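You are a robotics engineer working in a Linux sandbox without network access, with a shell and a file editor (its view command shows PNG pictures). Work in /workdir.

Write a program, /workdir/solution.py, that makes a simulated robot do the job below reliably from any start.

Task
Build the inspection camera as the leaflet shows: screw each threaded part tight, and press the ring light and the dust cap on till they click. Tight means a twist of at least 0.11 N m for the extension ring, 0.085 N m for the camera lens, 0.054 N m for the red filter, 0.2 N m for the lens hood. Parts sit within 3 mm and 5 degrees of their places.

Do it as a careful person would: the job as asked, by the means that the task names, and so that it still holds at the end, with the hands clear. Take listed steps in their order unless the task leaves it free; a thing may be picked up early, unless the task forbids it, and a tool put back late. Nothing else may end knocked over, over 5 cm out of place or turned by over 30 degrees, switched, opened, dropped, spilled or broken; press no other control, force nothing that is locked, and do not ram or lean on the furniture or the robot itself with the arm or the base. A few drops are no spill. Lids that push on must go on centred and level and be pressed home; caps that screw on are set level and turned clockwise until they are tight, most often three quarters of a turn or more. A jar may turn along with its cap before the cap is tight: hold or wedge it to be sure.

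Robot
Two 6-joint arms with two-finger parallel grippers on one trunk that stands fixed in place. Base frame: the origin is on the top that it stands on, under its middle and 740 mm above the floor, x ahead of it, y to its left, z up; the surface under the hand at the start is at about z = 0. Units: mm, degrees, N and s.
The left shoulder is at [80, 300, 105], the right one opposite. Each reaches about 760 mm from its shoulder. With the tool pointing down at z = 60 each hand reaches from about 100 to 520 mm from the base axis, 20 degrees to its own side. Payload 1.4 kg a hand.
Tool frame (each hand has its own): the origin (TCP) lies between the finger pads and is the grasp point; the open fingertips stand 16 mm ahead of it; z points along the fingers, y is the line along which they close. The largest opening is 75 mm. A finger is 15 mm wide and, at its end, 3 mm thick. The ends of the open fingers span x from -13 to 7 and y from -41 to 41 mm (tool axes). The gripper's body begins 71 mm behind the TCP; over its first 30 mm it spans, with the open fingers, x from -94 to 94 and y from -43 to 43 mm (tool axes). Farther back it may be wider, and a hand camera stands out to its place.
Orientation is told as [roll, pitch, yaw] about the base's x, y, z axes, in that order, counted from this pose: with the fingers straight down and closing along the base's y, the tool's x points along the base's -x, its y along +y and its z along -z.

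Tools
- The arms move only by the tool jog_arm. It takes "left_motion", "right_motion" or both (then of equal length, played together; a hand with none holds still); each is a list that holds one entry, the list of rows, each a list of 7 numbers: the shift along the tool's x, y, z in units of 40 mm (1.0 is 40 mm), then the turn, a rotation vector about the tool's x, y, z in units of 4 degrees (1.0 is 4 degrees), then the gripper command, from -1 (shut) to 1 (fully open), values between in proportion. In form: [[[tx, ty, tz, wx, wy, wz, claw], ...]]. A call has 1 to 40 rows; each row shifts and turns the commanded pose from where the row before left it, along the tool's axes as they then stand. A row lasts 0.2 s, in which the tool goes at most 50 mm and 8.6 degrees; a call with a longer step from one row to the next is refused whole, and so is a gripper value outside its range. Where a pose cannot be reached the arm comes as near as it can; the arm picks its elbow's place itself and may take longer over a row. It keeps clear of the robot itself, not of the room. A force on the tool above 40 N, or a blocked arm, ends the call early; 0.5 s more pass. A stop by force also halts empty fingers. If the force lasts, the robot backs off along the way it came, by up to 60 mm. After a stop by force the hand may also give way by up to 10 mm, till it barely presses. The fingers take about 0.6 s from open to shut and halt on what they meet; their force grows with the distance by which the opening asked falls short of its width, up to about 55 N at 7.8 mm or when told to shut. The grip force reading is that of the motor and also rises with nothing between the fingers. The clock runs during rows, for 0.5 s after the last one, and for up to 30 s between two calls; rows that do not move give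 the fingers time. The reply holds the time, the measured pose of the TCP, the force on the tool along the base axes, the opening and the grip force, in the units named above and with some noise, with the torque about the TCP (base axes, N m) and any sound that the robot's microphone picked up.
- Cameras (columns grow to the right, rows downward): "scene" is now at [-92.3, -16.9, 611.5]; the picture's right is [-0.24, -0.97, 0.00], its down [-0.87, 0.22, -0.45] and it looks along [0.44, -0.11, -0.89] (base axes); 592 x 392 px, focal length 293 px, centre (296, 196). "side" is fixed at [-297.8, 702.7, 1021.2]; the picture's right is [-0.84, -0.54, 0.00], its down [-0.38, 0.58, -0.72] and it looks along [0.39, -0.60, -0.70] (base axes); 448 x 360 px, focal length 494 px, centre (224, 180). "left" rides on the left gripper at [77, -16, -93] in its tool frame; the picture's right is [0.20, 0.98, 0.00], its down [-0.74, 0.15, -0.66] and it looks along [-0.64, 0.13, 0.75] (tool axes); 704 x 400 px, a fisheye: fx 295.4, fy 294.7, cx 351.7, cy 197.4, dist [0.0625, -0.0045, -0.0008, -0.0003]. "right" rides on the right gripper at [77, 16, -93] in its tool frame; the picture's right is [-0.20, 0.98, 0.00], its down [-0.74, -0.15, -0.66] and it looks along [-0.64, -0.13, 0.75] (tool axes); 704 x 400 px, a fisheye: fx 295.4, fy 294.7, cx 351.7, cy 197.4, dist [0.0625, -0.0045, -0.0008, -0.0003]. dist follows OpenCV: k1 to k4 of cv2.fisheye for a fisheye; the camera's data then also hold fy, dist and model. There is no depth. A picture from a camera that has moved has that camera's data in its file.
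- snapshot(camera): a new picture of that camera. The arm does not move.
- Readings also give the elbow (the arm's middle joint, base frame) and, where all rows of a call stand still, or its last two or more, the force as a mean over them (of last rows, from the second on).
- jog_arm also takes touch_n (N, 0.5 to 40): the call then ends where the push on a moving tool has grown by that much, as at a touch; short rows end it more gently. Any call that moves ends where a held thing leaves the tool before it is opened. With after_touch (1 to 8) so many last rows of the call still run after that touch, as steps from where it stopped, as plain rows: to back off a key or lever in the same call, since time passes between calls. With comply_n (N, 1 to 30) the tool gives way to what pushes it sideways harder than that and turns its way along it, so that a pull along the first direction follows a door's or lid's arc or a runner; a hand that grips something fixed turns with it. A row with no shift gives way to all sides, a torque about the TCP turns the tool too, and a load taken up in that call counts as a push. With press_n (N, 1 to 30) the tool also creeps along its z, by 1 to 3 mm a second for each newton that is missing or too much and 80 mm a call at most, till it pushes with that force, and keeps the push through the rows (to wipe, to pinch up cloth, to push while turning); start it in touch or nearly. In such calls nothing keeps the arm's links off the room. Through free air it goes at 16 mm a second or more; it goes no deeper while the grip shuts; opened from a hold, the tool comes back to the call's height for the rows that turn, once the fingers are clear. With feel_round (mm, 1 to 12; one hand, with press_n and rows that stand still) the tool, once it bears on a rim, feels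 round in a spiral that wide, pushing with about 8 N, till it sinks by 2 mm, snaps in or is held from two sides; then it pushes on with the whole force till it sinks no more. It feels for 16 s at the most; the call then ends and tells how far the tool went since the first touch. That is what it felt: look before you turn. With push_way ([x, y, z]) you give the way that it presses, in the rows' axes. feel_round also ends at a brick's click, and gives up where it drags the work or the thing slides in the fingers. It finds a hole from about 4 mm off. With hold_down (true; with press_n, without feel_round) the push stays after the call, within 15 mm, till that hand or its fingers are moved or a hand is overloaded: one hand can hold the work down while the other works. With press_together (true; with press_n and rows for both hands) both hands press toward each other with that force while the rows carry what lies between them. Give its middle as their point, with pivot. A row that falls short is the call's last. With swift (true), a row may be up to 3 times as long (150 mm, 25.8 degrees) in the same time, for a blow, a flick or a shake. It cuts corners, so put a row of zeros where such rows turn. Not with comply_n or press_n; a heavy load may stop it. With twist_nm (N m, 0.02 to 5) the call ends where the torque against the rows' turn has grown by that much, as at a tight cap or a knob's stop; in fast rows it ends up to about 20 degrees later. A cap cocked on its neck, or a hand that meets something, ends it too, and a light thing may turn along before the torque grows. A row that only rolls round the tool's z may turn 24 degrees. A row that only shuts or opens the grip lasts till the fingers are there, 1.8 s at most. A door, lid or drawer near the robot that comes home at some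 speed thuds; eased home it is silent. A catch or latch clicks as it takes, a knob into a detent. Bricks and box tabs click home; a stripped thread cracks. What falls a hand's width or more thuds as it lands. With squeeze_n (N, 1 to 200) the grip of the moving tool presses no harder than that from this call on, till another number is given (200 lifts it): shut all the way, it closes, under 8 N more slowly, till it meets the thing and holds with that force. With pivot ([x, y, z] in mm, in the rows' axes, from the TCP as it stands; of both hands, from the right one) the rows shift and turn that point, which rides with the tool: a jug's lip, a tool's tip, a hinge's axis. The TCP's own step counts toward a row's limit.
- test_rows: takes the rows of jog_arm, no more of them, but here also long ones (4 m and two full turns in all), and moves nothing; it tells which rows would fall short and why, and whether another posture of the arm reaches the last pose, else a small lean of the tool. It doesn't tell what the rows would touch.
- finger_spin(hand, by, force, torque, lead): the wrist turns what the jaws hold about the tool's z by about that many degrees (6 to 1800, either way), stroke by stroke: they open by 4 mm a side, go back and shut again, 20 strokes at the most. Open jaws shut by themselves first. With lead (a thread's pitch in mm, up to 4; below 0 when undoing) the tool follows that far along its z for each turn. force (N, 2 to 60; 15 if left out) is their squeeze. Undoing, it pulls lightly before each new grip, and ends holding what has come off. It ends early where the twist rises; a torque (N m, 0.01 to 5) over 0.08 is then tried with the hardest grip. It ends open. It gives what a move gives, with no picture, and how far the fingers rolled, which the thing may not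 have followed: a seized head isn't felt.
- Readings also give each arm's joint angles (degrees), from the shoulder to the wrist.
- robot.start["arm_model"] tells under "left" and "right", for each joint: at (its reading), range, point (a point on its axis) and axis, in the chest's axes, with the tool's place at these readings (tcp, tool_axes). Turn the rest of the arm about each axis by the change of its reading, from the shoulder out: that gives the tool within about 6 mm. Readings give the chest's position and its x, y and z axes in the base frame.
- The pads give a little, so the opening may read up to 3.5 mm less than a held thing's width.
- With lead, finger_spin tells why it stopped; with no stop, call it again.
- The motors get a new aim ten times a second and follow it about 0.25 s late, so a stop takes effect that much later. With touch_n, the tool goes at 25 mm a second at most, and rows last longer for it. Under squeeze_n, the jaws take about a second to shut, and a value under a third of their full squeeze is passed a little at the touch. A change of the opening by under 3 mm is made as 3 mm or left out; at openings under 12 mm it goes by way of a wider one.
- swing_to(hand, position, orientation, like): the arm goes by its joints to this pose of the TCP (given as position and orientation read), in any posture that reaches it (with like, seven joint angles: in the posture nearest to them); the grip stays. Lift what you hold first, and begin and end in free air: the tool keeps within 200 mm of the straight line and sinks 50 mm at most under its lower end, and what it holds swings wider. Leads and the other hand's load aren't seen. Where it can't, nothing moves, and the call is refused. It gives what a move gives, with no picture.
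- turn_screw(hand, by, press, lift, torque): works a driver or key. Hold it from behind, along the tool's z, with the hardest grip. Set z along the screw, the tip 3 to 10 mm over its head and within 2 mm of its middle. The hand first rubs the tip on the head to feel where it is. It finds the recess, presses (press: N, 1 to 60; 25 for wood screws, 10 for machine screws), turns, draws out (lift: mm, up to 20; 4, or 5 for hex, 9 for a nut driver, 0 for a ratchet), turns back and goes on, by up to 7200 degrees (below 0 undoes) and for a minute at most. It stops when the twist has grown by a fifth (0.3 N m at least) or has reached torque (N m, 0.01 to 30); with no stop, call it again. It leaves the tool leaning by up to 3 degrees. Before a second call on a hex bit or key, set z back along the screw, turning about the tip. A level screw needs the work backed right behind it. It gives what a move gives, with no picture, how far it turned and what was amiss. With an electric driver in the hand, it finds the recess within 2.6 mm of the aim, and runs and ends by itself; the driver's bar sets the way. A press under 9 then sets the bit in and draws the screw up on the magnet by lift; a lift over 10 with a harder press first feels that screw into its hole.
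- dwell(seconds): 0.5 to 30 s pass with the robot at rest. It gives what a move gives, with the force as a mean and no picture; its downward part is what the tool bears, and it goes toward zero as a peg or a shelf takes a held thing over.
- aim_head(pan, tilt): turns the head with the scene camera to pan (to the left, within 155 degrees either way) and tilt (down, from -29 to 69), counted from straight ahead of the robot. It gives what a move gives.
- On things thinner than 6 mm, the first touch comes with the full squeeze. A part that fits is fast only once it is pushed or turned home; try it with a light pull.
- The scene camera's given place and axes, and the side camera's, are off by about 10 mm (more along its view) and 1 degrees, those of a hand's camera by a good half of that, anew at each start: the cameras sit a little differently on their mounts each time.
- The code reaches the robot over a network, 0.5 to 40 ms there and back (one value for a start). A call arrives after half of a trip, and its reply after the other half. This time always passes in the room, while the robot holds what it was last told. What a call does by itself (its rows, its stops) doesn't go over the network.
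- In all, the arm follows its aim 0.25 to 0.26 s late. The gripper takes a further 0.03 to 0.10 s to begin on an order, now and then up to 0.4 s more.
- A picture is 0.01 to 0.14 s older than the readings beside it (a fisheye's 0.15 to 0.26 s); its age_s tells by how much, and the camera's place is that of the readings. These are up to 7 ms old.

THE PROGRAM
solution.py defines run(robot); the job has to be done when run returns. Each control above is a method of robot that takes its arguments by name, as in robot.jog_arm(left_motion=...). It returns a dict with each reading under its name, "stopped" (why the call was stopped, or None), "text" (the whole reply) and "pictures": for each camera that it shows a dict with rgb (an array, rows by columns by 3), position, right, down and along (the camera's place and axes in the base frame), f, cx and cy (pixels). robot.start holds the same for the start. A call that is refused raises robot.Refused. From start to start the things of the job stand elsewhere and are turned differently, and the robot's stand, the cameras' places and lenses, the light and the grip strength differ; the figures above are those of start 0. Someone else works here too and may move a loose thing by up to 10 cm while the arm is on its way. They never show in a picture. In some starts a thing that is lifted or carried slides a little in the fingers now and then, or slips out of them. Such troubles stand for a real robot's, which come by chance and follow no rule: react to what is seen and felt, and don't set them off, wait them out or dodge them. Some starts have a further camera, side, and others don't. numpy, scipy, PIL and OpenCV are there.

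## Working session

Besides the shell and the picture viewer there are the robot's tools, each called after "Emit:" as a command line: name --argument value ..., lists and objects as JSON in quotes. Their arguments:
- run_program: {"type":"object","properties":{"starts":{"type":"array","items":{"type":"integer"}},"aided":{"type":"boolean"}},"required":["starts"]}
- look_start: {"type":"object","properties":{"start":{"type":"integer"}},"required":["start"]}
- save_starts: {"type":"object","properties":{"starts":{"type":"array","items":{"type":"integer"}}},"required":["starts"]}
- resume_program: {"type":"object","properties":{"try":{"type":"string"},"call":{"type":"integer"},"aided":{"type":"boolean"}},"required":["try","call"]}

Start 0 reads:
time: 0.0
left_position: [398.9, 292.0, 114.5]
left_orientation: [-1.1, 0.0, 0.3]
left_ft_force: [-0.5, 0.5, -0.3]
left_ft_torque: [0.01, 0.0, 0.05]
left_opening: 74.9
left_gripper_force: 0.1
left_joint angles: [0.7, 24.8, 0.0, 76.6, 78.5, 88.9, 1.0]
left_elbow: [191.0, 297.9, 344.9]
right_position: [399.6, -292.2, 122.3]
right_orientation: [1.3, 0.5, -0.6]
right_ft_force: [-0.5, 0.0, 0.0]
right_ft_torque: [-0.03, -0.02, 0.02]
right_opening: 74.9
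right_gripper_force: 0.1
right_joint angles: [0.5, 25.6, 0.0, 73.9, 81.0, 88.7, 1.2]
right_elbow: [194.0, -299.0, 343.2]
chest position: [-0.1, -0.1, 105.0]
chest axes: [[1.0, 0.0, 0.0], [0.0, 1.0, 0.0], [0.0, 0.0, 1.0]]
head pan, tilt: [-14.1, 63.2]
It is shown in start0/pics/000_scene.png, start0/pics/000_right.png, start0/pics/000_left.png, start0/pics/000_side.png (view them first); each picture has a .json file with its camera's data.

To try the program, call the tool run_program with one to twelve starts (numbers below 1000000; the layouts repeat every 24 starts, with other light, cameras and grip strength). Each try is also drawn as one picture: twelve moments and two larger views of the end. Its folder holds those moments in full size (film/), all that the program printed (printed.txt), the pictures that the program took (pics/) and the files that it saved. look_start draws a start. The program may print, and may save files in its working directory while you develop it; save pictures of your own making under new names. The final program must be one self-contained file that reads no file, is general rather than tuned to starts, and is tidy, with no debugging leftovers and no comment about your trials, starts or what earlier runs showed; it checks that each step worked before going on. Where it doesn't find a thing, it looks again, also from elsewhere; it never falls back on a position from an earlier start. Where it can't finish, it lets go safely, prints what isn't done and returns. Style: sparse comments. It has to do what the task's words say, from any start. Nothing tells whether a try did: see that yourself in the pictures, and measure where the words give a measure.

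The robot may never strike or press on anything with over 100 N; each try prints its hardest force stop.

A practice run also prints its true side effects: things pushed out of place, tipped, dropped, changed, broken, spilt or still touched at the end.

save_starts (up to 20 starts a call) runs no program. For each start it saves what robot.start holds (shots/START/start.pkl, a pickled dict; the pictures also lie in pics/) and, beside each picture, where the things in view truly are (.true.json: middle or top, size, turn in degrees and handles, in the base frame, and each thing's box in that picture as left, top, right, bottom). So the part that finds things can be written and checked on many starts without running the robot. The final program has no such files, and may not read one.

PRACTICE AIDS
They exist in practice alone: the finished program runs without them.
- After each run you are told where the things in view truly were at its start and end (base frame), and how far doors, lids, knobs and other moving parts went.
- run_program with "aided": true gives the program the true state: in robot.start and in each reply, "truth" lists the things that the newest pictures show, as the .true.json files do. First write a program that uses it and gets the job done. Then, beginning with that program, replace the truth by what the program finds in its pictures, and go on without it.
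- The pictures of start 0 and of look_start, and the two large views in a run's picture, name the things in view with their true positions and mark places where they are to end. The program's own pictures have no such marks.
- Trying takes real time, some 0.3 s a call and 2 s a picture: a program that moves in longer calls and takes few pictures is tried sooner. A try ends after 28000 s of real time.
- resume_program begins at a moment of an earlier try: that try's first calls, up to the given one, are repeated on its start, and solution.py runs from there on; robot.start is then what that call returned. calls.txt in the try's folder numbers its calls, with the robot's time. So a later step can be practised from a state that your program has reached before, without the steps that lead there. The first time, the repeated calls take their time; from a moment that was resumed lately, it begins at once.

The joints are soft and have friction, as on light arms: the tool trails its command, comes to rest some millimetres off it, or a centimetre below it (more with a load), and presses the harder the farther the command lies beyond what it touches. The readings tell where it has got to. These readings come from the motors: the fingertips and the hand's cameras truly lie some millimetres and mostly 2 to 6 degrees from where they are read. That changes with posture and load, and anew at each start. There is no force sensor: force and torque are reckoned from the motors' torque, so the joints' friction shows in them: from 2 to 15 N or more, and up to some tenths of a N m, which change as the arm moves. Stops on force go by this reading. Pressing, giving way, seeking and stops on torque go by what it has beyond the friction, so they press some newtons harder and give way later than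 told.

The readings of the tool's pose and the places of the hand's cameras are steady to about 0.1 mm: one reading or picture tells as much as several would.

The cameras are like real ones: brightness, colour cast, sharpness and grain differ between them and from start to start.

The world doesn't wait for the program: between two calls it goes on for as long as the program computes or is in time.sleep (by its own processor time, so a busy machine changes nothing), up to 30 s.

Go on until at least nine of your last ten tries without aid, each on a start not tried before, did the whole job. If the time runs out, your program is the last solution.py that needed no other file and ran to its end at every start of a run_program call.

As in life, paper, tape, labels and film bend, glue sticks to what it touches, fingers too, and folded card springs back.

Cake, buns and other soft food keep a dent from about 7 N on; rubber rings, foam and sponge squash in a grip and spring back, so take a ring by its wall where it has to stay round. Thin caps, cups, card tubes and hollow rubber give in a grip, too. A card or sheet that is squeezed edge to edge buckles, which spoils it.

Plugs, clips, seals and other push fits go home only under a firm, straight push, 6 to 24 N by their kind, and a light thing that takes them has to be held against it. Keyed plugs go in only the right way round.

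```bash
cd /workdir && ls -laR . | head -50 && cat start0/pics/*.json && nproc && free -g && python3 -c "import cv2, scipy, numpy; print(cv2.__version__, scipy.__version__, numpy.__version__)"; pip list 2>/dev/null
```

```text
.:
total 16
drwxr-xr-x  4 agent agent 4096 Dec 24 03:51 .
drwxr-xr-x 22 root  root  4096 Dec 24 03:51 ..
drwxr-xr-x  2 agent agent 4096 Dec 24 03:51 pics
drwxr-xr-x  3 agent agent 4096 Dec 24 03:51 start0

./pics:
total 8
drwxr-xr-x 2 agent agent 4096 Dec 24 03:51 .
drwxr-xr-x 4 agent agent 4096 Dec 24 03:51 ..

./start0:
total 12
drwxr-xr-x 3 agent agent 4096 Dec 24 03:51 .
drwxr-xr-x 4 agent agent 4096 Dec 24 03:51 ..
drwxr-xr-x 2 agent agent 4096 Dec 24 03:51 pics

./start0/pics:
total 1392
drwxr-xr-x 2 agent agent   4096 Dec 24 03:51 .
drwxr-xr-x 3 agent agent   4096 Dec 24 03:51 ..
-rw-r--r-- 1 agent agent    269 Jan  1  1970 000_left.json
-rw-r--r-- 1 agent agent 336750 Jan  1  1970 000_left.png
-rw-r--r-- 1 agent agent    274 Jan  1  1970 000_right.json
-rw-r--r-- 1 agent agent 415296 Jan  1  1970 000_right.png
-rw-r--r-- 1 agent agent    196 Jan  1  1970 000_scene.json
-rw-r--r-- 1 agent agent 343396 Jan  1  1970 000_scene.png
-rw-r--r-- 1 agent agent    198 Jan  1  1970 000_side.json
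-rw-r--r-- 1 agent agent 297281 Jan  1  1970 000_side.png
{"position": [320.9, 276.4, 208.2], "right": [-0.208, 0.978, -0.0167], "down": [0.737, 0.168, 0.6546], "along": [0.643, 0.1239, -0.7557], "f": 295.4, "cx": 351.7, "cy": 197.4, "fy": 294.7, "dist": [0.0625, -0.0045, -0.0008, -0.0003], "model": "fisheye", "age_s": 0.209}{"position": [322.7, -277.6, 216.6], "right": [0.2134, 0.9767, 0.0219], "down": [0.7417, -0.1766, 0.647], "along": [0.6358, -0.1218, -0.7621], "f": 295.4, "cx": 351.7, "cy": 197.4, "fy": 294.7, "dist": [0.0625, -0.0045, -0.0008, -0.0003], "model": "fisheye", "age_s": 0.169}{"position": [-92.3, -16.9, 611.5], "right": [-0.2434, -0.9699, 0.0], "down": [-0.8656, 0.2173, -0.4511], "along": [0.4375, -0.1098, -0.8925], "f": 293.3, "cx": 296.0, "cy": 196.0, "age_s": 0.024}{"position": [-297.8, 702.7, 1021.2], "right": [-0.8392, -0.5438, 0.0], "down": [-0.3788, 0.5846, -0.7175], "along": [0.3902, -0.6021, -0.6966], "f": 494.5, "cx": 224.0, "cy": 180.0, "age_s": 0.044}2
               total        used        free      shared  buff/cache   available
Mem:               3           0           3           0           0           3
Swap:              0           0           0
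4.12.0 1.16.1 2.3.5
```

View /workdir/start0/pics/000_scene.png

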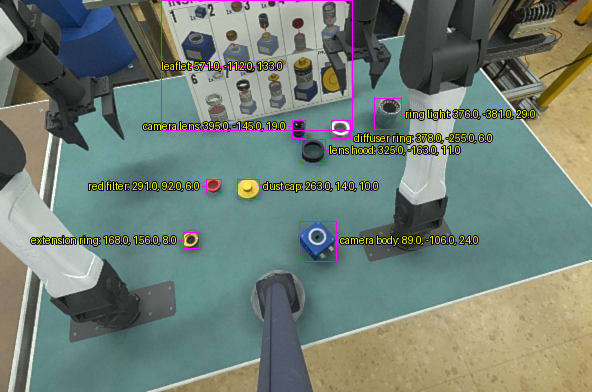

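View /workdir/start0/pics/000_right.png

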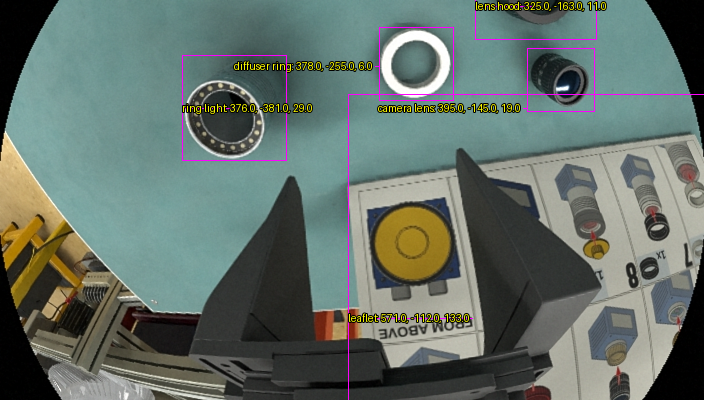

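View /workdir/start0/pics/000_left.png

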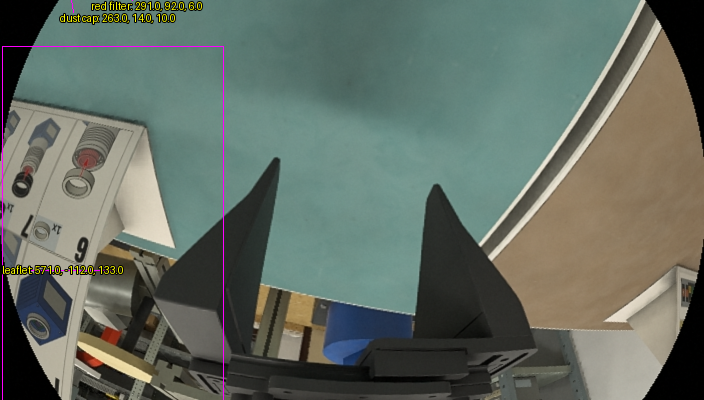

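View /workdir/start0/pics/000_side.png

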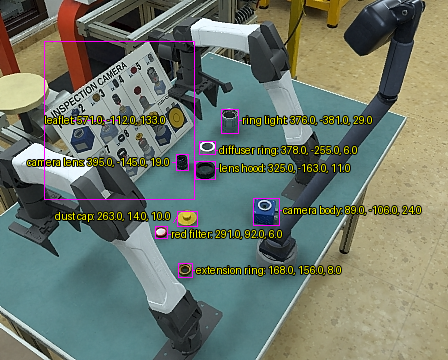

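Emit:
save_starts --starts '[0,1,2,3,4,5,6,7,8,9,10,11]'

```text
shots/0: start.pkl, pics/000_scene.true.json, pics/000_right.true.json, pics/000_left.true.json, pics/000_side.true.json
shots/1: start.pkl, pics/000_scene.true.json, pics/000_right.true.json, pics/000_left.true.json, pics/000_side.true.json
shots/2: start.pkl, pics/000_scene.true.json, pics/000_right.true.json, pics/000_left.true.json, pics/000_side.true.json
shots/3: start.pkl, pics/000_scene.true.json, pics/000_right.true.json, pics/000_left.true.json, pics/000_side.true.json
shots/4: start.pkl, pics/000_scene.true.json, pics/000_right.true.json, pics/000_left.true.json, pics/000_side.true.json
shots/5: start.pkl, pics/000_scene.true.json, pics/000_right.true.json, pics/000_left.true.json, pics/000_side.true.json
shots/6: start.pkl, pics/000_scene.true.json, pics/000_right.true.json, pics/000_left.true.json, pics/000_side.true.json
shots/7: start.pkl, pics/000_scene.true.json, pics/000_right.true.json, pics/000_left.true.json, pics/000_side.true.json
shots/8: start.pkl, pics/000_scene.true.json, pics/000_right.true.json, pics/000_left.true.json, pics/000_side.true.json
shots/9: start.pkl, pics/000_scene.true.json, pics/000_right.true.json, pics/000_left.true.json, pics/000_side.true.json
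shots/10: start.pkl, pics/000_scene.true.json, pics/000_right.true.json, pics/000_left.true.json, pics/000_side.true.json
shots/11: start.pkl, pics/000_scene.true.json, pics/000_right.true.json, pics/000_left.true.json, pics/000_side.true.json
```

```bash
cd /workdir && ls -R shots/0; cat shots/0/pics/000_scene.true.json; echo; python3 -c "
import pickle
d=pickle.load(open('shots/0/start.pkl','rb'))
for k,v in d.items():
    if k=='pictures':
        for c,p in v.items():
            print(c,{a:(b if a!='rgb' else b.shape) for a,b in p.items()})
    else: print(k,repr(v))
"
```

```text
shots/0:
pics
start.pkl

shots/0/pics:
000_left.json
000_left.png
000_left.true.json
000_right.json
000_right.png
000_right.true.json
000_scene.json
000_scene.png
000_scene.true.json
000_side.json
000_side.png
000_side.true.json
{"time_s": 0.0, "things": [{"name": "camera body", "centre": [89.0, -106.0, 24.0], "size": [56.0, 65.0, 48.0], "yaw": 114.0, "tilt": 0, "foot_top_z": [0.0, 48.0], "box": [299, 221, 336, 261]}, {"name": "diffuser ring", "centre": [378.0, -255.0, 6.0], "size": [49.0, 49.0, 12.0], "yaw": 76.0, "tilt": 0, "foot_top_z": [0.0, 12.0], "box": [331, 120, 350, 138]}, {"name": "extension ring", "centre": [168.0, 156.0, 8.0], "size": [31.0, 31.0, 16.0], "yaw": 165.0, "tilt": 0, "foot_top_z": [0.0, 16.0], "box": [183, 232, 199, 248]}, {"name": "camera lens", "centre": [395.0, -145.0, 19.0], "size": [32.0, 32.0, 38.0], "yaw": 46.0, "tilt": 0, "foot_top_z": [0.0, 38.0], "box": [292, 120, 305, 138]}, {"name": "red filter", "centre": [291.0, 92.0, 6.0], "size": [32.0, 32.0, 12.0], "yaw": -101.0, "tilt": 0, "foot_top_z": [0.0, 12.0], "box": [206, 179, 221, 193]}, {"name": "ring light", "centre": [376.0, -381.0, 29.0], "size": [54.0, 54.0, 58.0], "yaw": 28.0, "tilt": 0, "foot_top_z":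 [0.0, 58.0], "box": [374, 98, 401, 129]}, {"name": "lens hood", "centre": [325.0, -163.0, 11.0], "size": [58.0, 58.0, 21.0], "yaw": -89.0, "tilt": 0, "foot_top_z": [0.0, 21.0], "box": [301, 139, 325, 163]}, {"name": "dust cap", "centre": [263.0, 14.0, 10.0], "size": [52.0, 52.0, 20.0], "yaw": -123.0, "tilt": 0, "foot_top_z": [0.0, 20.0], "box": [237, 179, 259, 199]}, {"name": "leaflet", "centre": [571.0, -112.0, 133.0], "size": [420.0, 193.0, 265.0], "yaw": -89.0, "tilt": 0, "foot_top_z": [0.0, 265.0], "box": [161, 0, 352, 130]}]}
stopped None
text 'time: 0.0\nleft_position: [398.9, 292.0, 114.5]\nleft_orientation: [-1.1, 0.0, 0.3]\nleft_ft_force: [-0.5, 0.5, -0.3]\nleft_ft_torque: [0.01, 0.0, 0.05]\nleft_opening: 74.9\nleft_gripper_force: 0.1\nleft_joint angles: [0.7, 24.8, 0.0, 76.6, 78.5, 88.9, 1.0]\nleft_elbow: [191.0, 297.9, 344.9]\nright_position: [399.6, -292.2, 122.3]\nright_orientation: [1.3, 0.5, -0.6]\nright_ft_force: [-0.5, 0.0, 0.0]\nright_ft_torque: [-0.03, -0.02, 0.02]\nright_opening: 74.9\nright_gripper_force: 0.1\nright_joint angles: [0.5, 25.6, 0.0, 73.9, 81.0, 88.7, 1.2]\nright_elbow: [194.0, -299.0, 343.2]\nchest position: [-0.1, -0.1, 105.0]\nchest axes: [[1.0, 0.0, 0.0], [0.0, 1.0, 0.0], [0.0, 0.0, 1.0]]\nhead pan, tilt: [-14.1, 63.2]'
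time 0.0
left_position [398.9, 292.0, 114.5]
left_orientation [-1.1, 0.0, 0.3]
left_ft_force [-0.5, 0.5, -0.3]
left_ft_torque [0.01, 0.0, 0.05]
left_opening 74.9
left_gripper_force 0.1
left_joint angles [0.7, 24.8, 0.0, 76.6, 78.5, 88.9, 1.0]
left_elbow [191.0, 297.9, 344.9]
right_position [399.6, -292.2, 122.3]
right_orientation [1.3, 0.5, -0.6]
right_ft_force [-0.5, 0.0, 0.0]
right_ft_torque [-0.03, -0.02, 0.02]
right_opening 74.9
right_gripper_force 0.1
right_joint angles [0.5, 25.6, 0.0, 73.9, 81.0, 88.7, 1.2]
right_elbow [194.0, -299.0, 343.2]
chest position [-0.1, -0.1, 105.0]
chest axes [[1.0, 0.0, 0.0], [0.0, 1.0, 0.0], [0.0, 0.0, 1.0]]
head pan, tilt [-14.1, 63.2]
scene {'position': array([-92.3, -16.9, 611.5]), 'right': array([-0.2434, -0.9699,  0.    ]), 'down': array([-0.8656,  0.2173, -0.4511]), 'along': array([ 0.4375, -0.1098, -0.8925]), 'f': 293.3, 'cx': 296.0, 'cy': 196.0, 'age_s': 0.024, 'rgb': (392, 592, 3)}
right {'position': array([ 322.7, -277.6,  216.6]), 'right': array([0.2134, 0.9767, 0.0219]), 'down': array([ 0.7417, -0.1766,  0.647 ]), 'along': array([ 0.6358, -0.1218, -0.7621]), 'f': 295.4, 'cx': 351.7, 'cy': 197.4, 'fy': 294.7, 'dist': array([ 0.0625, -0.0045, -0.0008, -0.0003]), 'model': 'fisheye', 'age_s': 0.169, 'rgb': (400, 704, 3)}
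left {'position': array([320.9, 276.4, 208.2]), 'right': array([-0.208 ,  0.978 , -0.0167]), 'down': array([0.737 , 0.168 , 0.6546]), 'along': array([ 0.643 ,  0.1239, -0.7557]), 'f': 295.4, 'cx': 351.7, 'cy': 197.4, 'fy': 294.7, 'dist': array([ 0.0625, -0.0045, -0.0008, -0.0003]), 'model': 'fisheye', 'age_s': 0.209, 'rgb': (400, 704, 3)}
side {'position': array([-297.8,  702.7, 1021.2]), 'right': array([-0.8392, -0.5438,  0.    ]), 'down': array([-0.3788,  0.5846, -0.7175]), 'along': array([ 0.3902, -0.6021, -0.6966]), 'f': 494.5, 'cx': 224.0, 'cy': 180.0, 'age_s': 0.044, 'rgb': (360, 448, 3)}
arm_model {'left': {'at': [0.66, 24.79, 0.0, 76.64, 78.54, 88.9, 0.97], 'range': [[-148.0, 173.0], [-88.0, 118.0], [0.0, 0.0], [2.0, 175.0], [-88.0, 88.0], [2.0, 178.0], [-118.0, 118.0]], 'point': [[60.0, 300.0, -40.9], [80.0, 299.7, 0.0], [80.0, 299.7, 0.0], [190.7, 298.5, 239.7], [442.7, 295.5, 249.9], [482.2, 295.1, 175.9], [442.8, 294.9, 140.6]], 'axis': [[0.0, 0.0, -1.0], [0.0116, 0.9999, 0.0], [0.0, 0.0, 0.0], [0.0116, 0.9999, 0.0], [0.0116, 0.9999, 0.0], [0.9999, -0.0116, 0.0004], [-0.0001, 0.0192, 0.9998]], 'slides': [False, False, False, False, False, False, False], 'tcp': [398.8, 292.1, 9.7], 'tool_axes': [[-1.0, -0.0054, 0.0], [-0.0054, 0.9998, -0.0192], [0.0001, -0.0192, -0.9998]]}, 'right': {'at': [0.55, 25.58, 0.0, 73.87, 80.99, 88.73, 1.16], 'range': [[-148.0, 173.0], [-88.0, 118.0], [0.0, 0.0], [2.0, 175.0], [-88.0, 88.0], [2.0, 178.0], [-118.0, 118.0]], 'point': [[60.0, -300.0, -40.9], [80.0, -299.8, 0.0], [80.0, -299.8, 0.0], [194.0, -298.7, 238.2], [445.5, -296.3, 257.1], [484.4, -295.9, 182.8], [444.7, -295.5, 147.8]], 'axis': [[0.0, 0.0, 1.0], [-0.0096, 1.0, 0.0], [0.0, 0.0, 0.0], [-0.0096, 1.0, 0.0], [-0.0096, 1.0, 0.0], [-0.9999, -0.0096, 0.0078], [-0.008, 0.022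, -0.9997]], 'slides': [False, False, False, False, False, False, False], 'tcp': [399.6, -292.2, 17.2], 'tool_axes': [[-0.9999, 0.0107, 0.0082], [0.0108, 0.9997, 0.0219], [-0.008, 0.022, -0.9997]]}}
```

```bash
cd /workdir && python3 -c "
import json
for s in range(12):
    d=json.load(open(f'shots/{s}/pics/000_scene.true.json'))
    print(s)
    for t in (d if isinstance(d,list) else d.get('things',d)):
        print('   ',t)
" | head -130; python3 --version; python3 -c "
import pkgutil
print([m.name for m in pkgutil.iter_modules() if 'site-packages' in str(m.module_finder) or 'dist-packages' in str(m.module_finder)])"; which gcc g++ cc
```

```text
0
    {'name': 'camera body', 'centre': [89.0, -106.0, 24.0], 'size': [56.0, 65.0, 48.0], 'yaw': 114.0, 'tilt': 0, 'foot_top_z': [0.0, 48.0], 'box': [299, 221, 336, 261]}
    {'name': 'diffuser ring', 'centre': [378.0, -255.0, 6.0], 'size': [49.0, 49.0, 12.0], 'yaw': 76.0, 'tilt': 0, 'foot_top_z': [0.0, 12.0], 'box': [331, 120, 350, 138]}
    {'name': 'extension ring', 'centre': [168.0, 156.0, 8.0], 'size': [31.0, 31.0, 16.0], 'yaw': 165.0, 'tilt': 0, 'foot_top_z': [0.0, 16.0], 'box': [183, 232, 199, 248]}
    {'name': 'camera lens', 'centre': [395.0, -145.0, 19.0], 'size': [32.0, 32.0, 38.0], 'yaw': 46.0, 'tilt': 0, 'foot_top_z': [0.0, 38.0], 'box': [292, 120, 305, 138]}
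    {'name': 'red filter', 'centre': [291.0, 92.0, 6.0], 'size': [32.0, 32.0, 12.0], 'yaw': -101.0, 'tilt': 0, 'foot_top_z': [0.0, 12.0], 'box': [206, 179, 221, 193]}
    {'name': 'ring light', 'centre': [376.0, -381.0, 29.0], 'size': [54.0, 54.0, 58.0], 'yaw': 28.0, 'tilt': 0, 'foot_top_z': [0.0, 58.0], 'box': [374, 98, 401, 129]}
    {'name': 'lens hood', 'centre': [325.0, -163.0, 11.0], 'size': [58.0, 58.0, 21.0], 'yaw': -89.0, 'tilt': 0, 'foot_top_z': [0.0, 21.0], 'box': [301, 139, 325, 163]}
    {'name': 'dust cap', 'centre': [263.0, 14.0, 10.0], 'size': [52.0, 52.0, 20.0], 'yaw': -123.0, 'tilt': 0, 'foot_top_z': [0.0, 20.0], 'box': [237, 179, 259, 199]}
    {'name': 'leaflet', 'centre': [571.0, -112.0, 133.0], 'size': [420.0, 193.0, 265.0], 'yaw': -89.0, 'tilt': 0, 'foot_top_z': [0.0, 265.0], 'box': [161, 0, 352, 130]}
1
    {'name': 'camera body', 'centre': [252.0, 6.0, 24.0], 'size': [56.0, 65.0, 48.0], 'yaw': -109.0, 'tilt': 0, 'foot_top_z': [0.0, 48.0], 'box': [268, 200, 299, 234]}
    {'name': 'diffuser ring', 'centre': [368.0, -150.0, 6.0], 'size': [49.0, 49.0, 12.0], 'yaw': 34.0, 'tilt': 0, 'foot_top_z': [0.0, 12.0], 'box': [335, 169, 355, 187]}
    {'name': 'extension ring', 'centre': [173.0, 75.0, 8.0], 'size': [31.0, 31.0, 16.0], 'yaw': -133.0, 'tilt': 0, 'foot_top_z': [0.0, 16.0], 'box': [246, 243, 261, 258]}
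    {'name': 'camera lens', 'centre': [377.0, -34.0, 19.0], 'size': [32.0, 32.0, 38.0], 'yaw': 10.0, 'tilt': 0, 'foot_top_z': [0.0, 38.0], 'box': [293, 163, 307, 181]}
    {'name': 'red filter', 'centre': [260.0, 250.0, 6.0], 'size': [32.0, 32.0, 12.0], 'yaw': -70.0, 'tilt': 0, 'foot_top_z': [0.0, 12.0], 'box': [173, 210, 188, 224]}
    {'name': 'ring light', 'centre': [256.0, 96.0, 29.0], 'size': [54.0, 54.0, 58.0], 'yaw': -53.0, 'tilt': 0, 'foot_top_z': [0.0, 58.0], 'box': [231, 196, 258, 229]}
    {'name': 'lens hood', 'centre': [256.0, -167.0, 11.0], 'size': [58.0, 58.0, 21.0], 'yaw': -143.0, 'tilt': 0, 'foot_top_z': [0.0, 21.0], 'box': [345, 202, 371, 228]}
    {'name': 'dust cap', 'centre': [388.0, 105.0, 10.0], 'size': [52.0, 52.0, 20.0], 'yaw': -41.0, 'tilt': 0, 'foot_top_z': [0.0, 20.0], 'box': [236, 165, 256, 181]}
    {'name': 'leaflet', 'centre': [564.0, -11.0, 133.0], 'size': [420.0, 193.0, 265.0], 'yaw': -88.0, 'tilt': 0, 'foot_top_z': [0.0, 265.0], 'box': [195, 21, 379, 152]}
2
    {'name': 'camera body', 'centre': [389.0, -68.0, 24.0], 'size': [56.0, 65.0, 48.0], 'yaw': -180.0, 'tilt': 0, 'foot_top_z': [0.0, 48.0], 'box': [334, 167, 355, 190]}
    {'name': 'diffuser ring', 'centre': [209.0, -95.0, 6.0], 'size': [49.0, 49.0, 12.0], 'yaw': 96.0, 'tilt': 0, 'foot_top_z': [0.0, 12.0], 'box': [339, 223, 356, 240]}
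    {'name': 'extension ring', 'centre': [249.0, -170.0, 8.0], 'size': [31.0, 31.0, 16.0], 'yaw': -155.0, 'tilt': 0, 'foot_top_z': [0.0, 16.0], 'box': [368, 218, 380, 229]}
    {'name': 'camera lens', 'centre': [167.0, 43.0, 19.0], 'size': [32.0, 32.0, 38.0], 'yaw': 43.0, 'tilt': 0, 'foot_top_z': [0.0, 38.0], 'box': [293, 226, 305, 241]}
    {'name': 'red filter', 'centre': [319.0, -12.0, 6.0], 'size': [32.0, 32.0, 12.0], 'yaw': -99.0, 'tilt': 0, 'foot_top_z': [0.0, 12.0], 'box': [320, 190, 330, 200]}
    {'name': 'ring light', 'centre': [126.0, -141.0, 29.0], 'size': [54.0, 54.0, 58.0], 'yaw': -82.0, 'tilt': 0, 'foot_top_z': [0.0, 58.0], 'box': [352, 246, 378, 272]}
    {'name': 'lens hood', 'centre': [298.0, -253.0, 11.0], 'size': [58.0, 58.0, 21.0], 'yaw': -105.0, 'tilt': 0, 'foot_top_z': [0.0, 21.0], 'box': [391, 205, 413, 224]}
    {'name': 'dust cap', 'centre': [321.0, 98.0, 10.0], 'size': [52.0, 52.0, 20.0], 'yaw': 137.0, 'tilt': 0, 'foot_top_z': [0.0, 20.0], 'box': [284, 183, 300, 196]}
    {'name': 'leaflet', 'centre': [571.0, -121.0, 133.0], 'size': [420.0, 193.0, 265.0], 'yaw': -86.0, 'tilt': 0, 'foot_top_z': [0.0, 265.0], 'box': [304, 63, 459, 172]}
3
    {'name': 'camera body', 'centre': [147.0, -59.0, 24.0], 'size': [56.0, 65.0, 48.0], 'yaw': -84.0, 'tilt': 0, 'foot_top_z': [0.0, 48.0], 'box': [294, 226, 322, 256]}
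    {'name': 'diffuser ring', 'centre': [337.0, -222.0, 6.0], 'size': [49.0, 49.0, 12.0], 'yaw': -43.0, 'tilt': 0, 'foot_top_z': [0.0, 12.0], 'box': [349, 168, 366, 184]}
    {'name': 'extension ring', 'centre': [353.0, 204.0, 8.0], 'size': [31.0, 31.0, 16.0], 'yaw': -16.0, 'tilt': 0, 'foot_top_z': [0.0, 16.0], 'box': [203, 172, 215, 183]}
    {'name': 'camera lens', 'centre': [223.0, 209.0, 19.0], 'size': [32.0, 32.0, 38.0], 'yaw': 4.0, 'tilt': 0, 'foot_top_z': [0.0, 38.0], 'box': [192, 208, 209, 225]}
    {'name': 'red filter', 'centre': [159.0, 214.0, 6.0], 'size': [32.0, 32.0, 12.0], 'yaw': -178.0, 'tilt': 0, 'foot_top_z': [0.0, 12.0], 'box': [189, 236, 204, 249]}
    {'name': 'ring light', 'centre': [333.0, -85.0, 29.0], 'size': [54.0, 54.0, 58.0], 'yaw': -64.0, 'tilt': 0, 'foot_top_z': [0.0, 58.0], 'box': [301, 161, 321, 188]}
    {'name': 'lens hood', 'centre': [223.0, 94.0, 11.0], 'size': [58.0, 58.0, 21.0], 'yaw': -133.0, 'tilt': 0, 'foot_top_z': [0.0, 21.0], 'box': [234, 205, 258, 228]}
    {'name': 'dust cap', 'centre': [225.0, 1.0, 10.0], 'size': [52.0, 52.0, 20.0], 'yaw': 90.0, 'tilt': 0, 'foot_top_z': [0.0, 20.0], 'box': [272, 206, 292, 224]}
    {'name': 'leaflet', 'centre': [526.0, 46.0, 133.0], 'size': [420.0, 193.0, 265.0], 'yaw': -90.0, 'tilt': 0, 'foot_top_z': [0.0, 265.0], 'box': [169, 38, 339, 159]}
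4
    {'name': 'camera body', 'centre': [215.0, -95.0, 24.0], 'size': [56.0, 65.0, 48.0], 'yaw': 80.0, 'tilt': 0, 'foot_top_z': [0.0, 48.0], 'box': [267, 192, 291, 220]}
    {'name': 'diffuser ring', 'centre': [262.0, -1.0, 6.0], 'size': [49.0, 49.0, 12.0], 'yaw': -7.0, 'tilt': 0, 'foot_top_z': [0.0, 12.0], 'box': [232, 197, 251, 215]}
    {'name': 'extension ring', 'centre': [325.0, 170.0, 8.0], 'size': [31.0, 31.0, 16.0], 'yaw': -143.0, 'tilt': 0, 'foot_top_z': [0.0, 16.0], 'box': [166, 199, 180, 211]}
    {'name': 'camera lens', 'centre': [262.0, 180.0, 19.0], 'size': [32.0, 32.0, 38.0], 'yaw': 125.0, 'tilt': 0, 'foot_top_z': [0.0, 38.0], 'box': [160, 216, 179, 233]}
    {'name': 'red filter', 'centre': [118.0, 68.0, 6.0], 'size': [32.0, 32.0, 12.0], 'yaw': 22.0, 'tilt': 0, 'foot_top_z': [0.0, 12.0], 'box': [220, 257, 234, 271]}
    {'name': 'ring light', 'centre': [306.0, -96.0, 29.0], 'size': [54.0, 54.0, 58.0], 'yaw': 104.0, 'tilt': 0, 'foot_top_z': [0.0, 58.0], 'box': [258, 165, 280, 192]}
    {'name': 'lens hood', 'centre': [332.0, -243.0, 11.0], 'size': [58.0, 58.0, 21.0], 'yaw': -31.0, 'tilt': 0, 'foot_top_z': [0.0, 21.0], 'box': [304, 152, 324, 172]}
    {'name': 'dust cap', 'centre': [282.0, 93.0, 10.0], 'size': [52.0, 52.0, 20.0], 'yaw': -15.0, 'tilt': 0, 'foot_top_z': [0.0, 20.0], 'box': [195, 201, 215, 219]}
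    {'name': 'leaflet', 'centre': [558.0, 42.0, 133.0], 'size': [420.0, 193.0, 265.0], 'yaw': -94.0, 'tilt': 0, 'foot_top_z': [0.0, 265.0], 'box': [80, 31, 276, 172]}
5
    {'name': 'camera body', 'centre': [120.0, -11.0, 24.0], 'size': [56.0, 65.0, 48.0], 'yaw': -96.0, 'tilt': 0, 'foot_top_z': [0.0, 48.0], 'box': [298, 209, 325, 238]}
    {'name': 'diffuser ring', 'centre': [154.0, -184.0, 6.0], 'size': [49.0, 49.0, 12.0], 'yaw': -24.0, 'tilt': 0, 'foot_top_z': [0.0, 12.0], 'box': [367, 212, 386, 231]}
    {'name': 'extension ring', 'centre': [301.0, 85.0, 8.0], 'size': [31.0, 31.0, 16.0], 'yaw': 147.0, 'tilt': 0, 'foot_top_z': [0.0, 16.0], 'box': [282, 156, 293, 167]}
    {'name': 'camera lens', 'centre': [142.0, -99.0, 19.0], 'size': [32.0, 32.0, 38.0], 'yaw': 24.0, 'tilt': 0, 'foot_top_z': [0.0, 38.0], 'box': [339, 211, 353, 227]}
    {'name': 'red filter', 'centre': [309.0, 184.0, 6.0], 'size': [32.0, 32.0, 12.0], 'yaw': -28.0, 'tilt': 0, 'foot_top_z': [0.0, 12.0], 'box': [250, 151, 261, 161]}
    {'name': 'ring light', 'centre': [245.0, -6.0, 29.0], 'size': [54.0, 54.0, 58.0], 'yaw': 8.0, 'tilt': 0, 'foot_top_z': [0.0, 58.0], 'box': [306, 165, 327, 192]}
    {'name': 'lens hood', 'centre': [127.0, 109.0, 11.0], 'size': [58.0, 58.0, 21.0], 'yaw': 65.0, 'tilt': 0, 'foot_top_z': [0.0, 21.0], 'box': [256, 203, 279, 226]}
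    {'name': 'dust cap', 'centre': [184.0, 292.0, 10.0], 'size': [52.0, 52.0, 20.0], 'yaw': -78.0, 'tilt': 0, 'foot_top_z': [0.0, 20.0], 'box': [200, 179, 218, 195]}
    {'name': 'leaflet', 'centre': [497.0, -80.0, 133.0], 'size': [420.0, 193.0, 265.0], 'yaw': -98.0, 'tilt': 0, 'foot_top_z': [0.0, 265.0], 'box': [277, 13, 460, 159]}
6
    {'name': 'camera body', 'centre': [211.0, -147.0, 24.0], 'size': [56.0, 65.0, 48.0], 'yaw': 159.0, 'tilt': 0, 'foot_top_z': [0.0, 48.0], 'box': [301, 183, 324, 207]}
    {'name': 'diffuser ring', 'centre': [306.0, -173.0, 6.0], 'size': [49.0, 49.0, 12.0], 'yaw': -93.0, 'tilt': 0, 'foot_top_z': [0.0, 12.0], 'box': [304, 164, 319, 178]}
    {'name': 'extension ring', 'centre': [127.0, 131.0, 8.0], 'size': [31.0, 31.0, 16.0], 'yaw': -81.0, 'tilt': 0, 'foot_top_z': [0.0, 16.0], 'box': [216, 240, 229, 252]}
    {'name': 'camera lens', 'centre': [393.0, 132.0, 19.0], 'size': [32.0, 32.0, 38.0], 'yaw': 18.0, 'tilt': 0, 'foot_top_z': [0.0, 38.0], 'box': [207, 159, 220, 173]}
    {'name': 'red filter', 'centre': [261.0, 133.0, 6.0], 'size': [32.0, 32.0, 12.0], 'yaw': -8.0, 'tilt': 0, 'foot_top_z': [0.0, 12.0], 'box': [212, 198, 224, 209]}
    {'name': 'ring light', 'centre': [389.0, -297.0, 29.0], 'size': [54.0, 54.0, 58.0], 'yaw': 105.0, 'tilt': 0, 'foot_top_z': [0.0, 58.0], 'box': [331, 128, 350, 152]}
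    {'name': 'lens hood', 'centre': [299.0, 56.0, 11.0], 'size': [58.0, 58.0, 21.0], 'yaw': -59.0, 'tilt': 0, 'foot_top_z': [0.0, 21.0], 'box': [231, 178, 252, 197]}
    {'name': 'dust cap', 'centre': [389.0, -39.0, 10.0], 'size': [52.0, 52.0, 20.0], 'yaw': -114.0, 'tilt': 0, 'foot_top_z': [0.0, 20.0], 'box': [259, 153, 274, 166]}
    {'name': 'leaflet', 'centre': [565.0, -77.0, 133.0], 'size': [420.0, 193.0, 265.0], 'yaw': -91.0, 'tilt': 0, 'foot_top_z': [0.0, 265.0], 'box': [178, 29, 329, 151]}
7
    {'name': 'camera body', 'centre': [271.0, 188.0, 24.0], 'size': [56.0, 65.0, 48.0], 'yaw': -176.0, 'tilt': 0, 'foot_top_z': [0.0, 48.0], 'box': [171, 169, 205, 203]}
    {'name': 'diffuser ring', 'centre': [284.0, -26.0, 6.0], 'size': [49.0, 49.0, 12.0], 'yaw': 125.0, 'tilt': 0, 'foot_top_z': [0.0, 12.0], 'box': [274, 165, 295, 186]}
    {'name': 'extension ring', 'centre': [365.0, 97.0, 8.0], 'size': [31.0, 31.0, 16.0], 'yaw': -116.0, 'tilt': 0, 'foot_top_z': [0.0, 16.0], 'box': [223, 144, 237, 157]}
    {'name': 'camera lens', 'centre': [284.0, -181.0, 19.0], 'size': [32.0, 32.0, 38.0], 'yaw': -140.0, 'tilt': 0, 'foot_top_z': [0.0, 38.0], 'box': [344, 155, 360, 175]}
    {'name': 'red filter', 'centre': [149.0, 87.0, 6.0], 'size': [32.0, 32.0, 12.0], 'yaw': -143.0, 'tilt': 0, 'foot_top_z': [0.0, 12.0], 'box': [229, 227, 245, 243]}
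    {'name': 'ring light', 'centre': [182.0, -21.0, 29.0], 'size': [54.0, 54.0, 58.0], 'yaw': -23.0, 'tilt': 0, 'foot_top_z': [0.0, 58.0], 'box': [273, 194, 300, 229]}
    {'name': 'lens hood', 'centre': [283.0, -337.0, 11.0], 'size': [58.0, 58.0, 21.0], 'yaw': 9.0, 'tilt': 0, 'foot_top_z': [0.0, 21.0], 'box': [402, 149, 431, 175]}
    {'name': 'dust cap', 'centre': [405.0, -11.0, 10.0], 'size': [52.0, 52.0, 20.0], 'yaw': -145.0, 'tilt': 0, 'foot_top_z': [0.0, 20.0], 'box': [263, 126, 284, 143]}
    {'name': 'leaflet', 'centre': [572.0, -69.0, 133.0], 'size': [420.0, 193.0, 265.0], 'yaw': -92.0, 'tilt': 0, 'foot_top_z': [0.0, 265.0], 'box': [189, 0, 383, 116]}
8
    {'name': 'camera body', 'centre': [333.0, -73.0, 24.0], 'size': [56.0, 65.0, 48.0], 'yaw': 66.0, 'tilt': 0, 'foot_top_z': [0.0, 48.0], 'box': [279, 166, 301, 190]}
    {'name': 'diffuser ring', 'centre': [281.0, -292.0, 6.0], 'size': [49.0, 49.0, 12.0], 'yaw': -15.0, 'tilt': 0, 'foot_top_z': [0.0, 12.0], 'box': [354, 175, 371, 190]}
    {'name': 'extension ring', 'centre': [235.0, -48.0, 8.0], 'size': [31.0, 31.0, 16.0], 'yaw': -2.0, 'tilt': 0, 'foot_top_z': [0.0, 16.0], 'box': [283, 204, 294, 216]}
    {'name': 'camera lens', 'centre': [307.0, -168.0, 19.0], 'size': [32.0, 32.0, 38.0], 'yaw': -68.0, 'tilt': 0, 'foot_top_z': [0.0, 38.0], 'box': [316, 173, 328, 188]}
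    {'name': 'red filter', 'centre': [301.0, 177.0, 6.0], 'size': [32.0, 32.0, 12.0], 'yaw': 109.0, 'tilt': 0, 'foot_top_z': [0.0, 12.0], 'box': [203, 199, 215, 210]}
    {'name': 'ring light', 'centre': [172.0, -354.0, 29.0], 'size': [54.0, 54.0, 58.0], 'yaw': 109.0, 'tilt': 0, 'foot_top_z': [0.0, 58.0], 'box': [386, 193, 398, 214]}
    {'name': 'lens hood', 'centre': [235.0, -203.0, 11.0], 'size': [58.0, 58.0, 21.0], 'yaw': -95.0, 'tilt': 0, 'foot_top_z': [0.0, 21.0], 'box': [329, 190, 350, 210]}
    {'name': 'dust cap', 'centre': [225.0, -119.0, 10.0], 'size': [52.0, 52.0, 20.0], 'yaw': -157.0, 'tilt': 0, 'foot_top_z': [0.0, 20.0], 'box': [304, 201, 322, 217]}
    {'name': 'leaflet', 'centre': [553.0, -233.0, 133.0], 'size': [420.0, 193.0, 265.0], 'yaw': -80.0, 'tilt': 0, 'foot_top_z': [0.0, 265.0], 'box': [249, 35, 385, 162]}
9
    {'name': 'camera body', 'centre': [293.0, -320.0, 24.0], 'size': [56.0, 65.0, 48.0], 'yaw': -16.0, 'tilt': 0, 'foot_top_z': [0.0, 48.0], 'box': [331, 145, 354, 166]}
    {'name': 'diffuser ring', 'centre': [401.0, -29.0, 6.0], 'size': [49.0, 49.0, 12.0], 'yaw': 101.0, 'tilt': 0, 'foot_top_z': [0.0, 12.0], 'box': [240, 148, 255, 162]}
    {'name': 'extension ring', 'centre': [230.0, -215.0, 8.0], 'size': [31.0, 31.0, 16.0], 'yaw': 57.0, 'tilt': 0, 'foot_top_z': [0.0, 16.0], 'box': [313, 176, 323, 186]}
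    {'name': 'camera lens', 'centre': [357.0, -142.0, 19.0], 'size': [32.0, 32.0, 38.0], 'yaw': -110.0, 'tilt': 0, 'foot_top_z': [0.0, 38.0], 'box': [279, 147, 289, 161]}
    {'name': 'red filter', 'centre': [256.0, -122.0, 6.0], 'size': [32.0, 32.0, 12.0], 'yaw': 106.0, 'tilt': 0, 'foot_top_z': [0.0, 12.0], 'box': [282, 177, 293, 187]}
    {'name': 'ring light', 'centre': [87.0, -90.0, 29.0], 'size': [54.0, 54.0, 58.0], 'yaw': 136.0, 'tilt': 0, 'foot_top_z': [0.0, 58.0], 'box': [284, 219, 305, 245]}
    {'name': 'lens hood', 'centre': [233.0, -47.0, 11.0], 'size': [58.0, 58.0, 21.0], 'yaw': 106.0, 'tilt': 0, 'foot_top_z': [0.0, 21.0], 'box': [255, 185, 276, 205]}
    {'name': 'dust cap', 'centre': [214.0, 65.0, 10.0], 'size': [52.0, 52.0, 20.0], 'yaw': -76.0, 'tilt': 0, 'foot_top_z': [0.0, 20.0], 'box': [221, 203, 240, 220]}
    {'name': 'leaflet', 'centre': [573.0, -101.0, 133.0], 'size': [420.0, 193.0, 265.0], 'yaw': -88.0, 'tilt': 0, 'foot_top_z': [0.0, 265.0], 'box': [162, 18, 318, 149]}
10
    {'name': 'camera body', 'centre': [197.0, -54.0, 24.0], 'size': [56.0, 65.0, 48.0], 'yaw': 41.0, 'tilt': 0, 'foot_top_z': [0.0, 48.0], 'box': [333, 174, 370, 211]}
    {'name': 'diffuser ring', 'centre': [138.0, -243.0, 6.0], 'size': [49.0, 49.0, 12.0], 'yaw': -1.0, 'tilt': 0, 'foot_top_z': [0.0, 12.0], 'box': [421, 222, 446, 246]}
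    {'name': 'extension ring', 'centre': [104.0, -28.0, 8.0], 'size': [31.0, 31.0, 16.0], 'yaw': -78.0, 'tilt': 0, 'foot_top_z': [0.0, 16.0], 'box': [325, 225, 340, 240]}
    {'name': 'camera lens', 'centre': [408.0, -2.0, 19.0], 'size': [32.0, 32.0, 38.0], 'yaw': 18.0, 'tilt': 0, 'foot_top_z': [0.0, 38.0], 'box': [329, 106, 343, 125]}
    {'name': 'red filter', 'centre': [240.0, 44.0, 6.0], 'size': [32.0, 32.0, 12.0], 'yaw': -41.0, 'tilt': 0, 'foot_top_z': [0.0, 12.0], 'box': [301, 166, 315, 180]}
    {'name': 'ring light', 'centre': [430.0, -123.0, 29.0], 'size': [54.0, 54.0, 58.0], 'yaw': -140.0, 'tilt': 0, 'foot_top_z': [0.0, 58.0], 'box': [372, 96, 400, 128]}
    {'name': 'lens hood', 'centre': [160.0, 87.0, 11.0], 'size': [58.0, 58.0, 21.0], 'yaw': -158.0, 'tilt': 0, 'foot_top_z': [0.0, 21.0], 'box': [271, 187, 297, 215]}
    {'name': 'dust cap', 'centre': [240.0, 183.0, 10.0], 'size': [52.0, 52.0, 20.0], 'yaw': -107.0, 'tilt': 0, 'foot_top_z': [0.0, 20.0], 'box': [240, 156, 262, 175]}
    {'name': 'leaflet', 'centre': [552.0, 168.0, 133.0], 'size': [420.0, 193.0, 265.0], 'yaw': -89.0, 'tilt': 0, 'foot_top_z': [0.0, 265.0], 'box': [198, 0, 373, 107]}
11
    {'name': 'camera body', 'centre': [227.0, -155.0, 24.0], 'size': [56.0, 65.0, 48.0], 'yaw': 9.0, 'tilt': 0, 'foot_top_z': [0.0, 48.0], 'box': [275, 202, 307, 236]}
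    {'name': 'diffuser ring', 'centre': [151.0, -432.0, 6.0], 'size': [49.0, 49.0, 12.0], 'yaw': 141.0, 'tilt': 0, 'foot_top_z': [0.0, 12.0], 'box': [397, 198, 408, 216]}
    {'name': 'extension ring', 'centre': [344.0, 173.0, 8.0], 'size': [31.0, 31.0, 16.0], 'yaw': 132.0, 'tilt': 0, 'foot_top_z': [0.0, 16.0], 'box': [140, 226, 155, 240]}
    {'name': 'camera lens', 'centre': [154.0, 129.0, 19.0], 'size': [32.0, 32.0, 38.0], 'yaw': 13.0, 'tilt': 0, 'foot_top_z': [0.0, 38.0], 'box': [170, 286, 191, 306]}
    {'name': 'red filter', 'centre': [232.0, 13.0, 6.0], 'size': [32.0, 32.0, 12.0], 'yaw': 108.0, 'tilt': 0, 'foot_top_z': [0.0, 12.0], 'box': [217, 240, 232, 254]}
    {'name': 'ring light', 'centre': [358.0, -352.0, 29.0], 'size': [54.0, 54.0, 58.0], 'yaw': -99.0, 'tilt': 0, 'foot_top_z': [0.0, 58.0], 'box': [324, 143, 345, 171]}
    {'name': 'lens hood', 'centre': [268.0, -247.0, 11.0], 'size': [58.0, 58.0, 21.0], 'yaw': 3.0, 'tilt': 0, 'foot_top_z': [0.0, 21.0], 'box': [304, 186, 326, 208]}
    {'name': 'dust cap', 'centre': [350.0, -266.0, 10.0], 'size': [52.0, 52.0, 20.0], 'yaw': 9.0, 'tilt': 0, 'foot_top_z': [0.0, 20.0], 'box': [299, 167, 317, 182]}
    {'name': 'leaflet', 'centre': [580.0, -44.0, 133.0], 'size': [420.0, 193.0, 265.0], 'yaw': -88.0, 'tilt': 0, 'foot_top_z': [0.0, 265.0], 'box': [83, 35, 285, 193]}
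Python 3.13.15
['OpenGL', 'PIL', 'absl', 'etils', 'fsspec', 'glfw', 'importlib_resources', 'mujoco', 'numpy', 'scipy', 'typing_extensions', 'zipp']which: no gcc in (/usr/local/sbin:/usr/local/bin:/usr/sbin:/usr/bin:/sbin:/bin)
which: no g++ in (/usr/local/sbin:/usr/local/bin:/usr/sbin:/usr/bin:/sbin:/bin)
which: no cc in (/usr/local/sbin:/usr/local/bin:/usr/sbin:/usr/bin:/sbin:/bin)
```

```bash
cd /workdir && mkdir -p v && python3 -c "
import pickle, numpy as np, cv2
ims=[]
for s in range(12):
    d=pickle.load(open(f'shots/{s}/start.pkl','rb'))
    p=d['pictures']
    print(s,list(p),p['scene']['rgb'].shape,p['scene']['position'],p['scene']['f'],d['head pan, tilt'],p['left']['rgb'].shape,p['left']['f'],p['left'].get('dist'),d['left_position'],d['right_position'],d['chest position'])
    im=np.zeros((420,640,3),np.uint8); r=p['scene']['rgb'][:420,:640]; im[:r.shape[0],:r.shape[1]]=r
    ims.append(im)
for k in range(2):
    m=np.vstack([np.hstack(ims[k*6+i*3:k*6+i*3+3]) for i in range(2)])
    cv2.imwrite(f'v/sc{k}.png',m[...,::-1])
"
```

```text
0 ['scene', 'right', 'left', 'side'] (392, 592, 3) [-92.3 -16.9 611.5] 293.3 [-14.1, 63.2] (400, 704, 3) 295.4 [ 0.0625 -0.0045 -0.0008 -0.0003] [398.9, 292.0, 114.5] [399.6, -292.2, 122.3] [-0.1, -0.1, 105.0]
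1 ['scene', 'right', 'left', 'side'] (392, 592, 3) [-82.4  -1.5 618.9] 291.1 [-1.1, 57.4] (400, 704, 3) 295.4 [ 0.0625 -0.0045 -0.0008 -0.0003] [399.8, 292.1, 115.2] [400.8, -293.0, 122.4] [0.1, 0.0, 105.1]
2 ['scene', 'right', 'left', 'side'] (392, 592, 3) [-84.7  15.4 618.1] 230.5 [11.6, 58.0] (400, 704, 3) 295.4 [ 0.0625 -0.0045 -0.0008 -0.0003] [399.5, 292.1, 115.5] [399.6, -293.0, 122.1] [0.0, -0.1, 105.1]
3 ['scene', 'right', 'left', 'side'] (392, 592, 3) [-84.9  -4.1 616.5] 253.9 [-3.1, 59.2] (400, 704, 3) 295.4 [ 0.0625 -0.0045 -0.0008 -0.0003] [399.9, 291.9, 115.4] [399.4, -291.7, 122.6] [0.1, 0.0, 105.0]
4 ['scene', 'right', 'left', 'side'] (392, 592, 3) [-90.1 -25.3 615.6] 252.1 [-19.9, 59.9] (400, 704, 3) 295.4 [ 0.0625 -0.0045 -0.0008 -0.0003] [399.4, 292.2, 117.6] [399.2, -296.3, 123.2] [-0.1, 0.1, 104.9]
5 ['scene', 'right', 'left', 'side'] (392, 592, 3) [-91.8  10.6 610.9] 233.5 [8.8, 63.7] (400, 704, 3) 295.4 [ 0.0625 -0.0045 -0.0008 -0.0003] [400.3, 292.6, 110.9] [307.4, -293.3, 124.2] [-0.0, 0.1, 105.0]
6 ['scene', 'right', 'left', 'side'] (392, 592, 3) [-91.4 -18.  612.4] 224.9 [-14.7, 62.4] (400, 704, 3) 295.4 [ 0.0625 -0.0045 -0.0008 -0.0003] [399.1, 292.6, 117.2] [400.3, -292.6, 122.7] [-0.0, -0.1, 104.9]
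7 ['scene', 'right', 'left', 'side'] (392, 592, 3) [-89.7  -8.6 612.5] 300.9 [-6.9, 62.4] (400, 704, 3) 295.4 [ 0.0625 -0.0045 -0.0008 -0.0003] [397.9, 292.6, 114.9] [399.5, -293.2, 122.3] [-0.1, -0.0, 105.0]
8 ['scene', 'right', 'left', 'side'] (392, 592, 3) [-86.6 -13.3 615.9] 237.1 [-10.3, 59.7] (400, 704, 3) 295.4 [ 0.0625 -0.0045 -0.0008 -0.0003] [399.1, 292.7, 116.0] [399.6, -292.9, 123.1] [-0.1, 0.2, 105.0]
9 ['scene', 'right', 'left', 'side'] (392, 592, 3) [-92.8 -22.2 612.4] 224.9 [-18.3, 62.4] (400, 704, 3) 295.4 [ 0.0625 -0.0045 -0.0008 -0.0003] [399.8, 292.1, 115.2] [399.6, -292.3, 122.4] [0.0, -0.2, 104.9]
10 ['scene', 'right', 'left', 'side'] (392, 592, 3) [-93.6  10.1 609.4] 297.9 [8.7, 64.9] (400, 704, 3) 295.4 [ 0.0625 -0.0045 -0.0008 -0.0003] [399.6, 291.5, 108.5] [399.8, -292.0, 132.2] [-0.0, 0.1, 105.0]
11 ['scene', 'right', 'left', 'side'] (392, 592, 3) [-87.2 -32.8 621.2] 279.9 [-24.3, 55.8] (400, 704, 3) 295.4 [ 0.0625 -0.0045 -0.0008 -0.0003] [399.4, 291.5, 116.1] [399.4, -292.3, 123.2] [-0.2, -0.1, 105.0]
```

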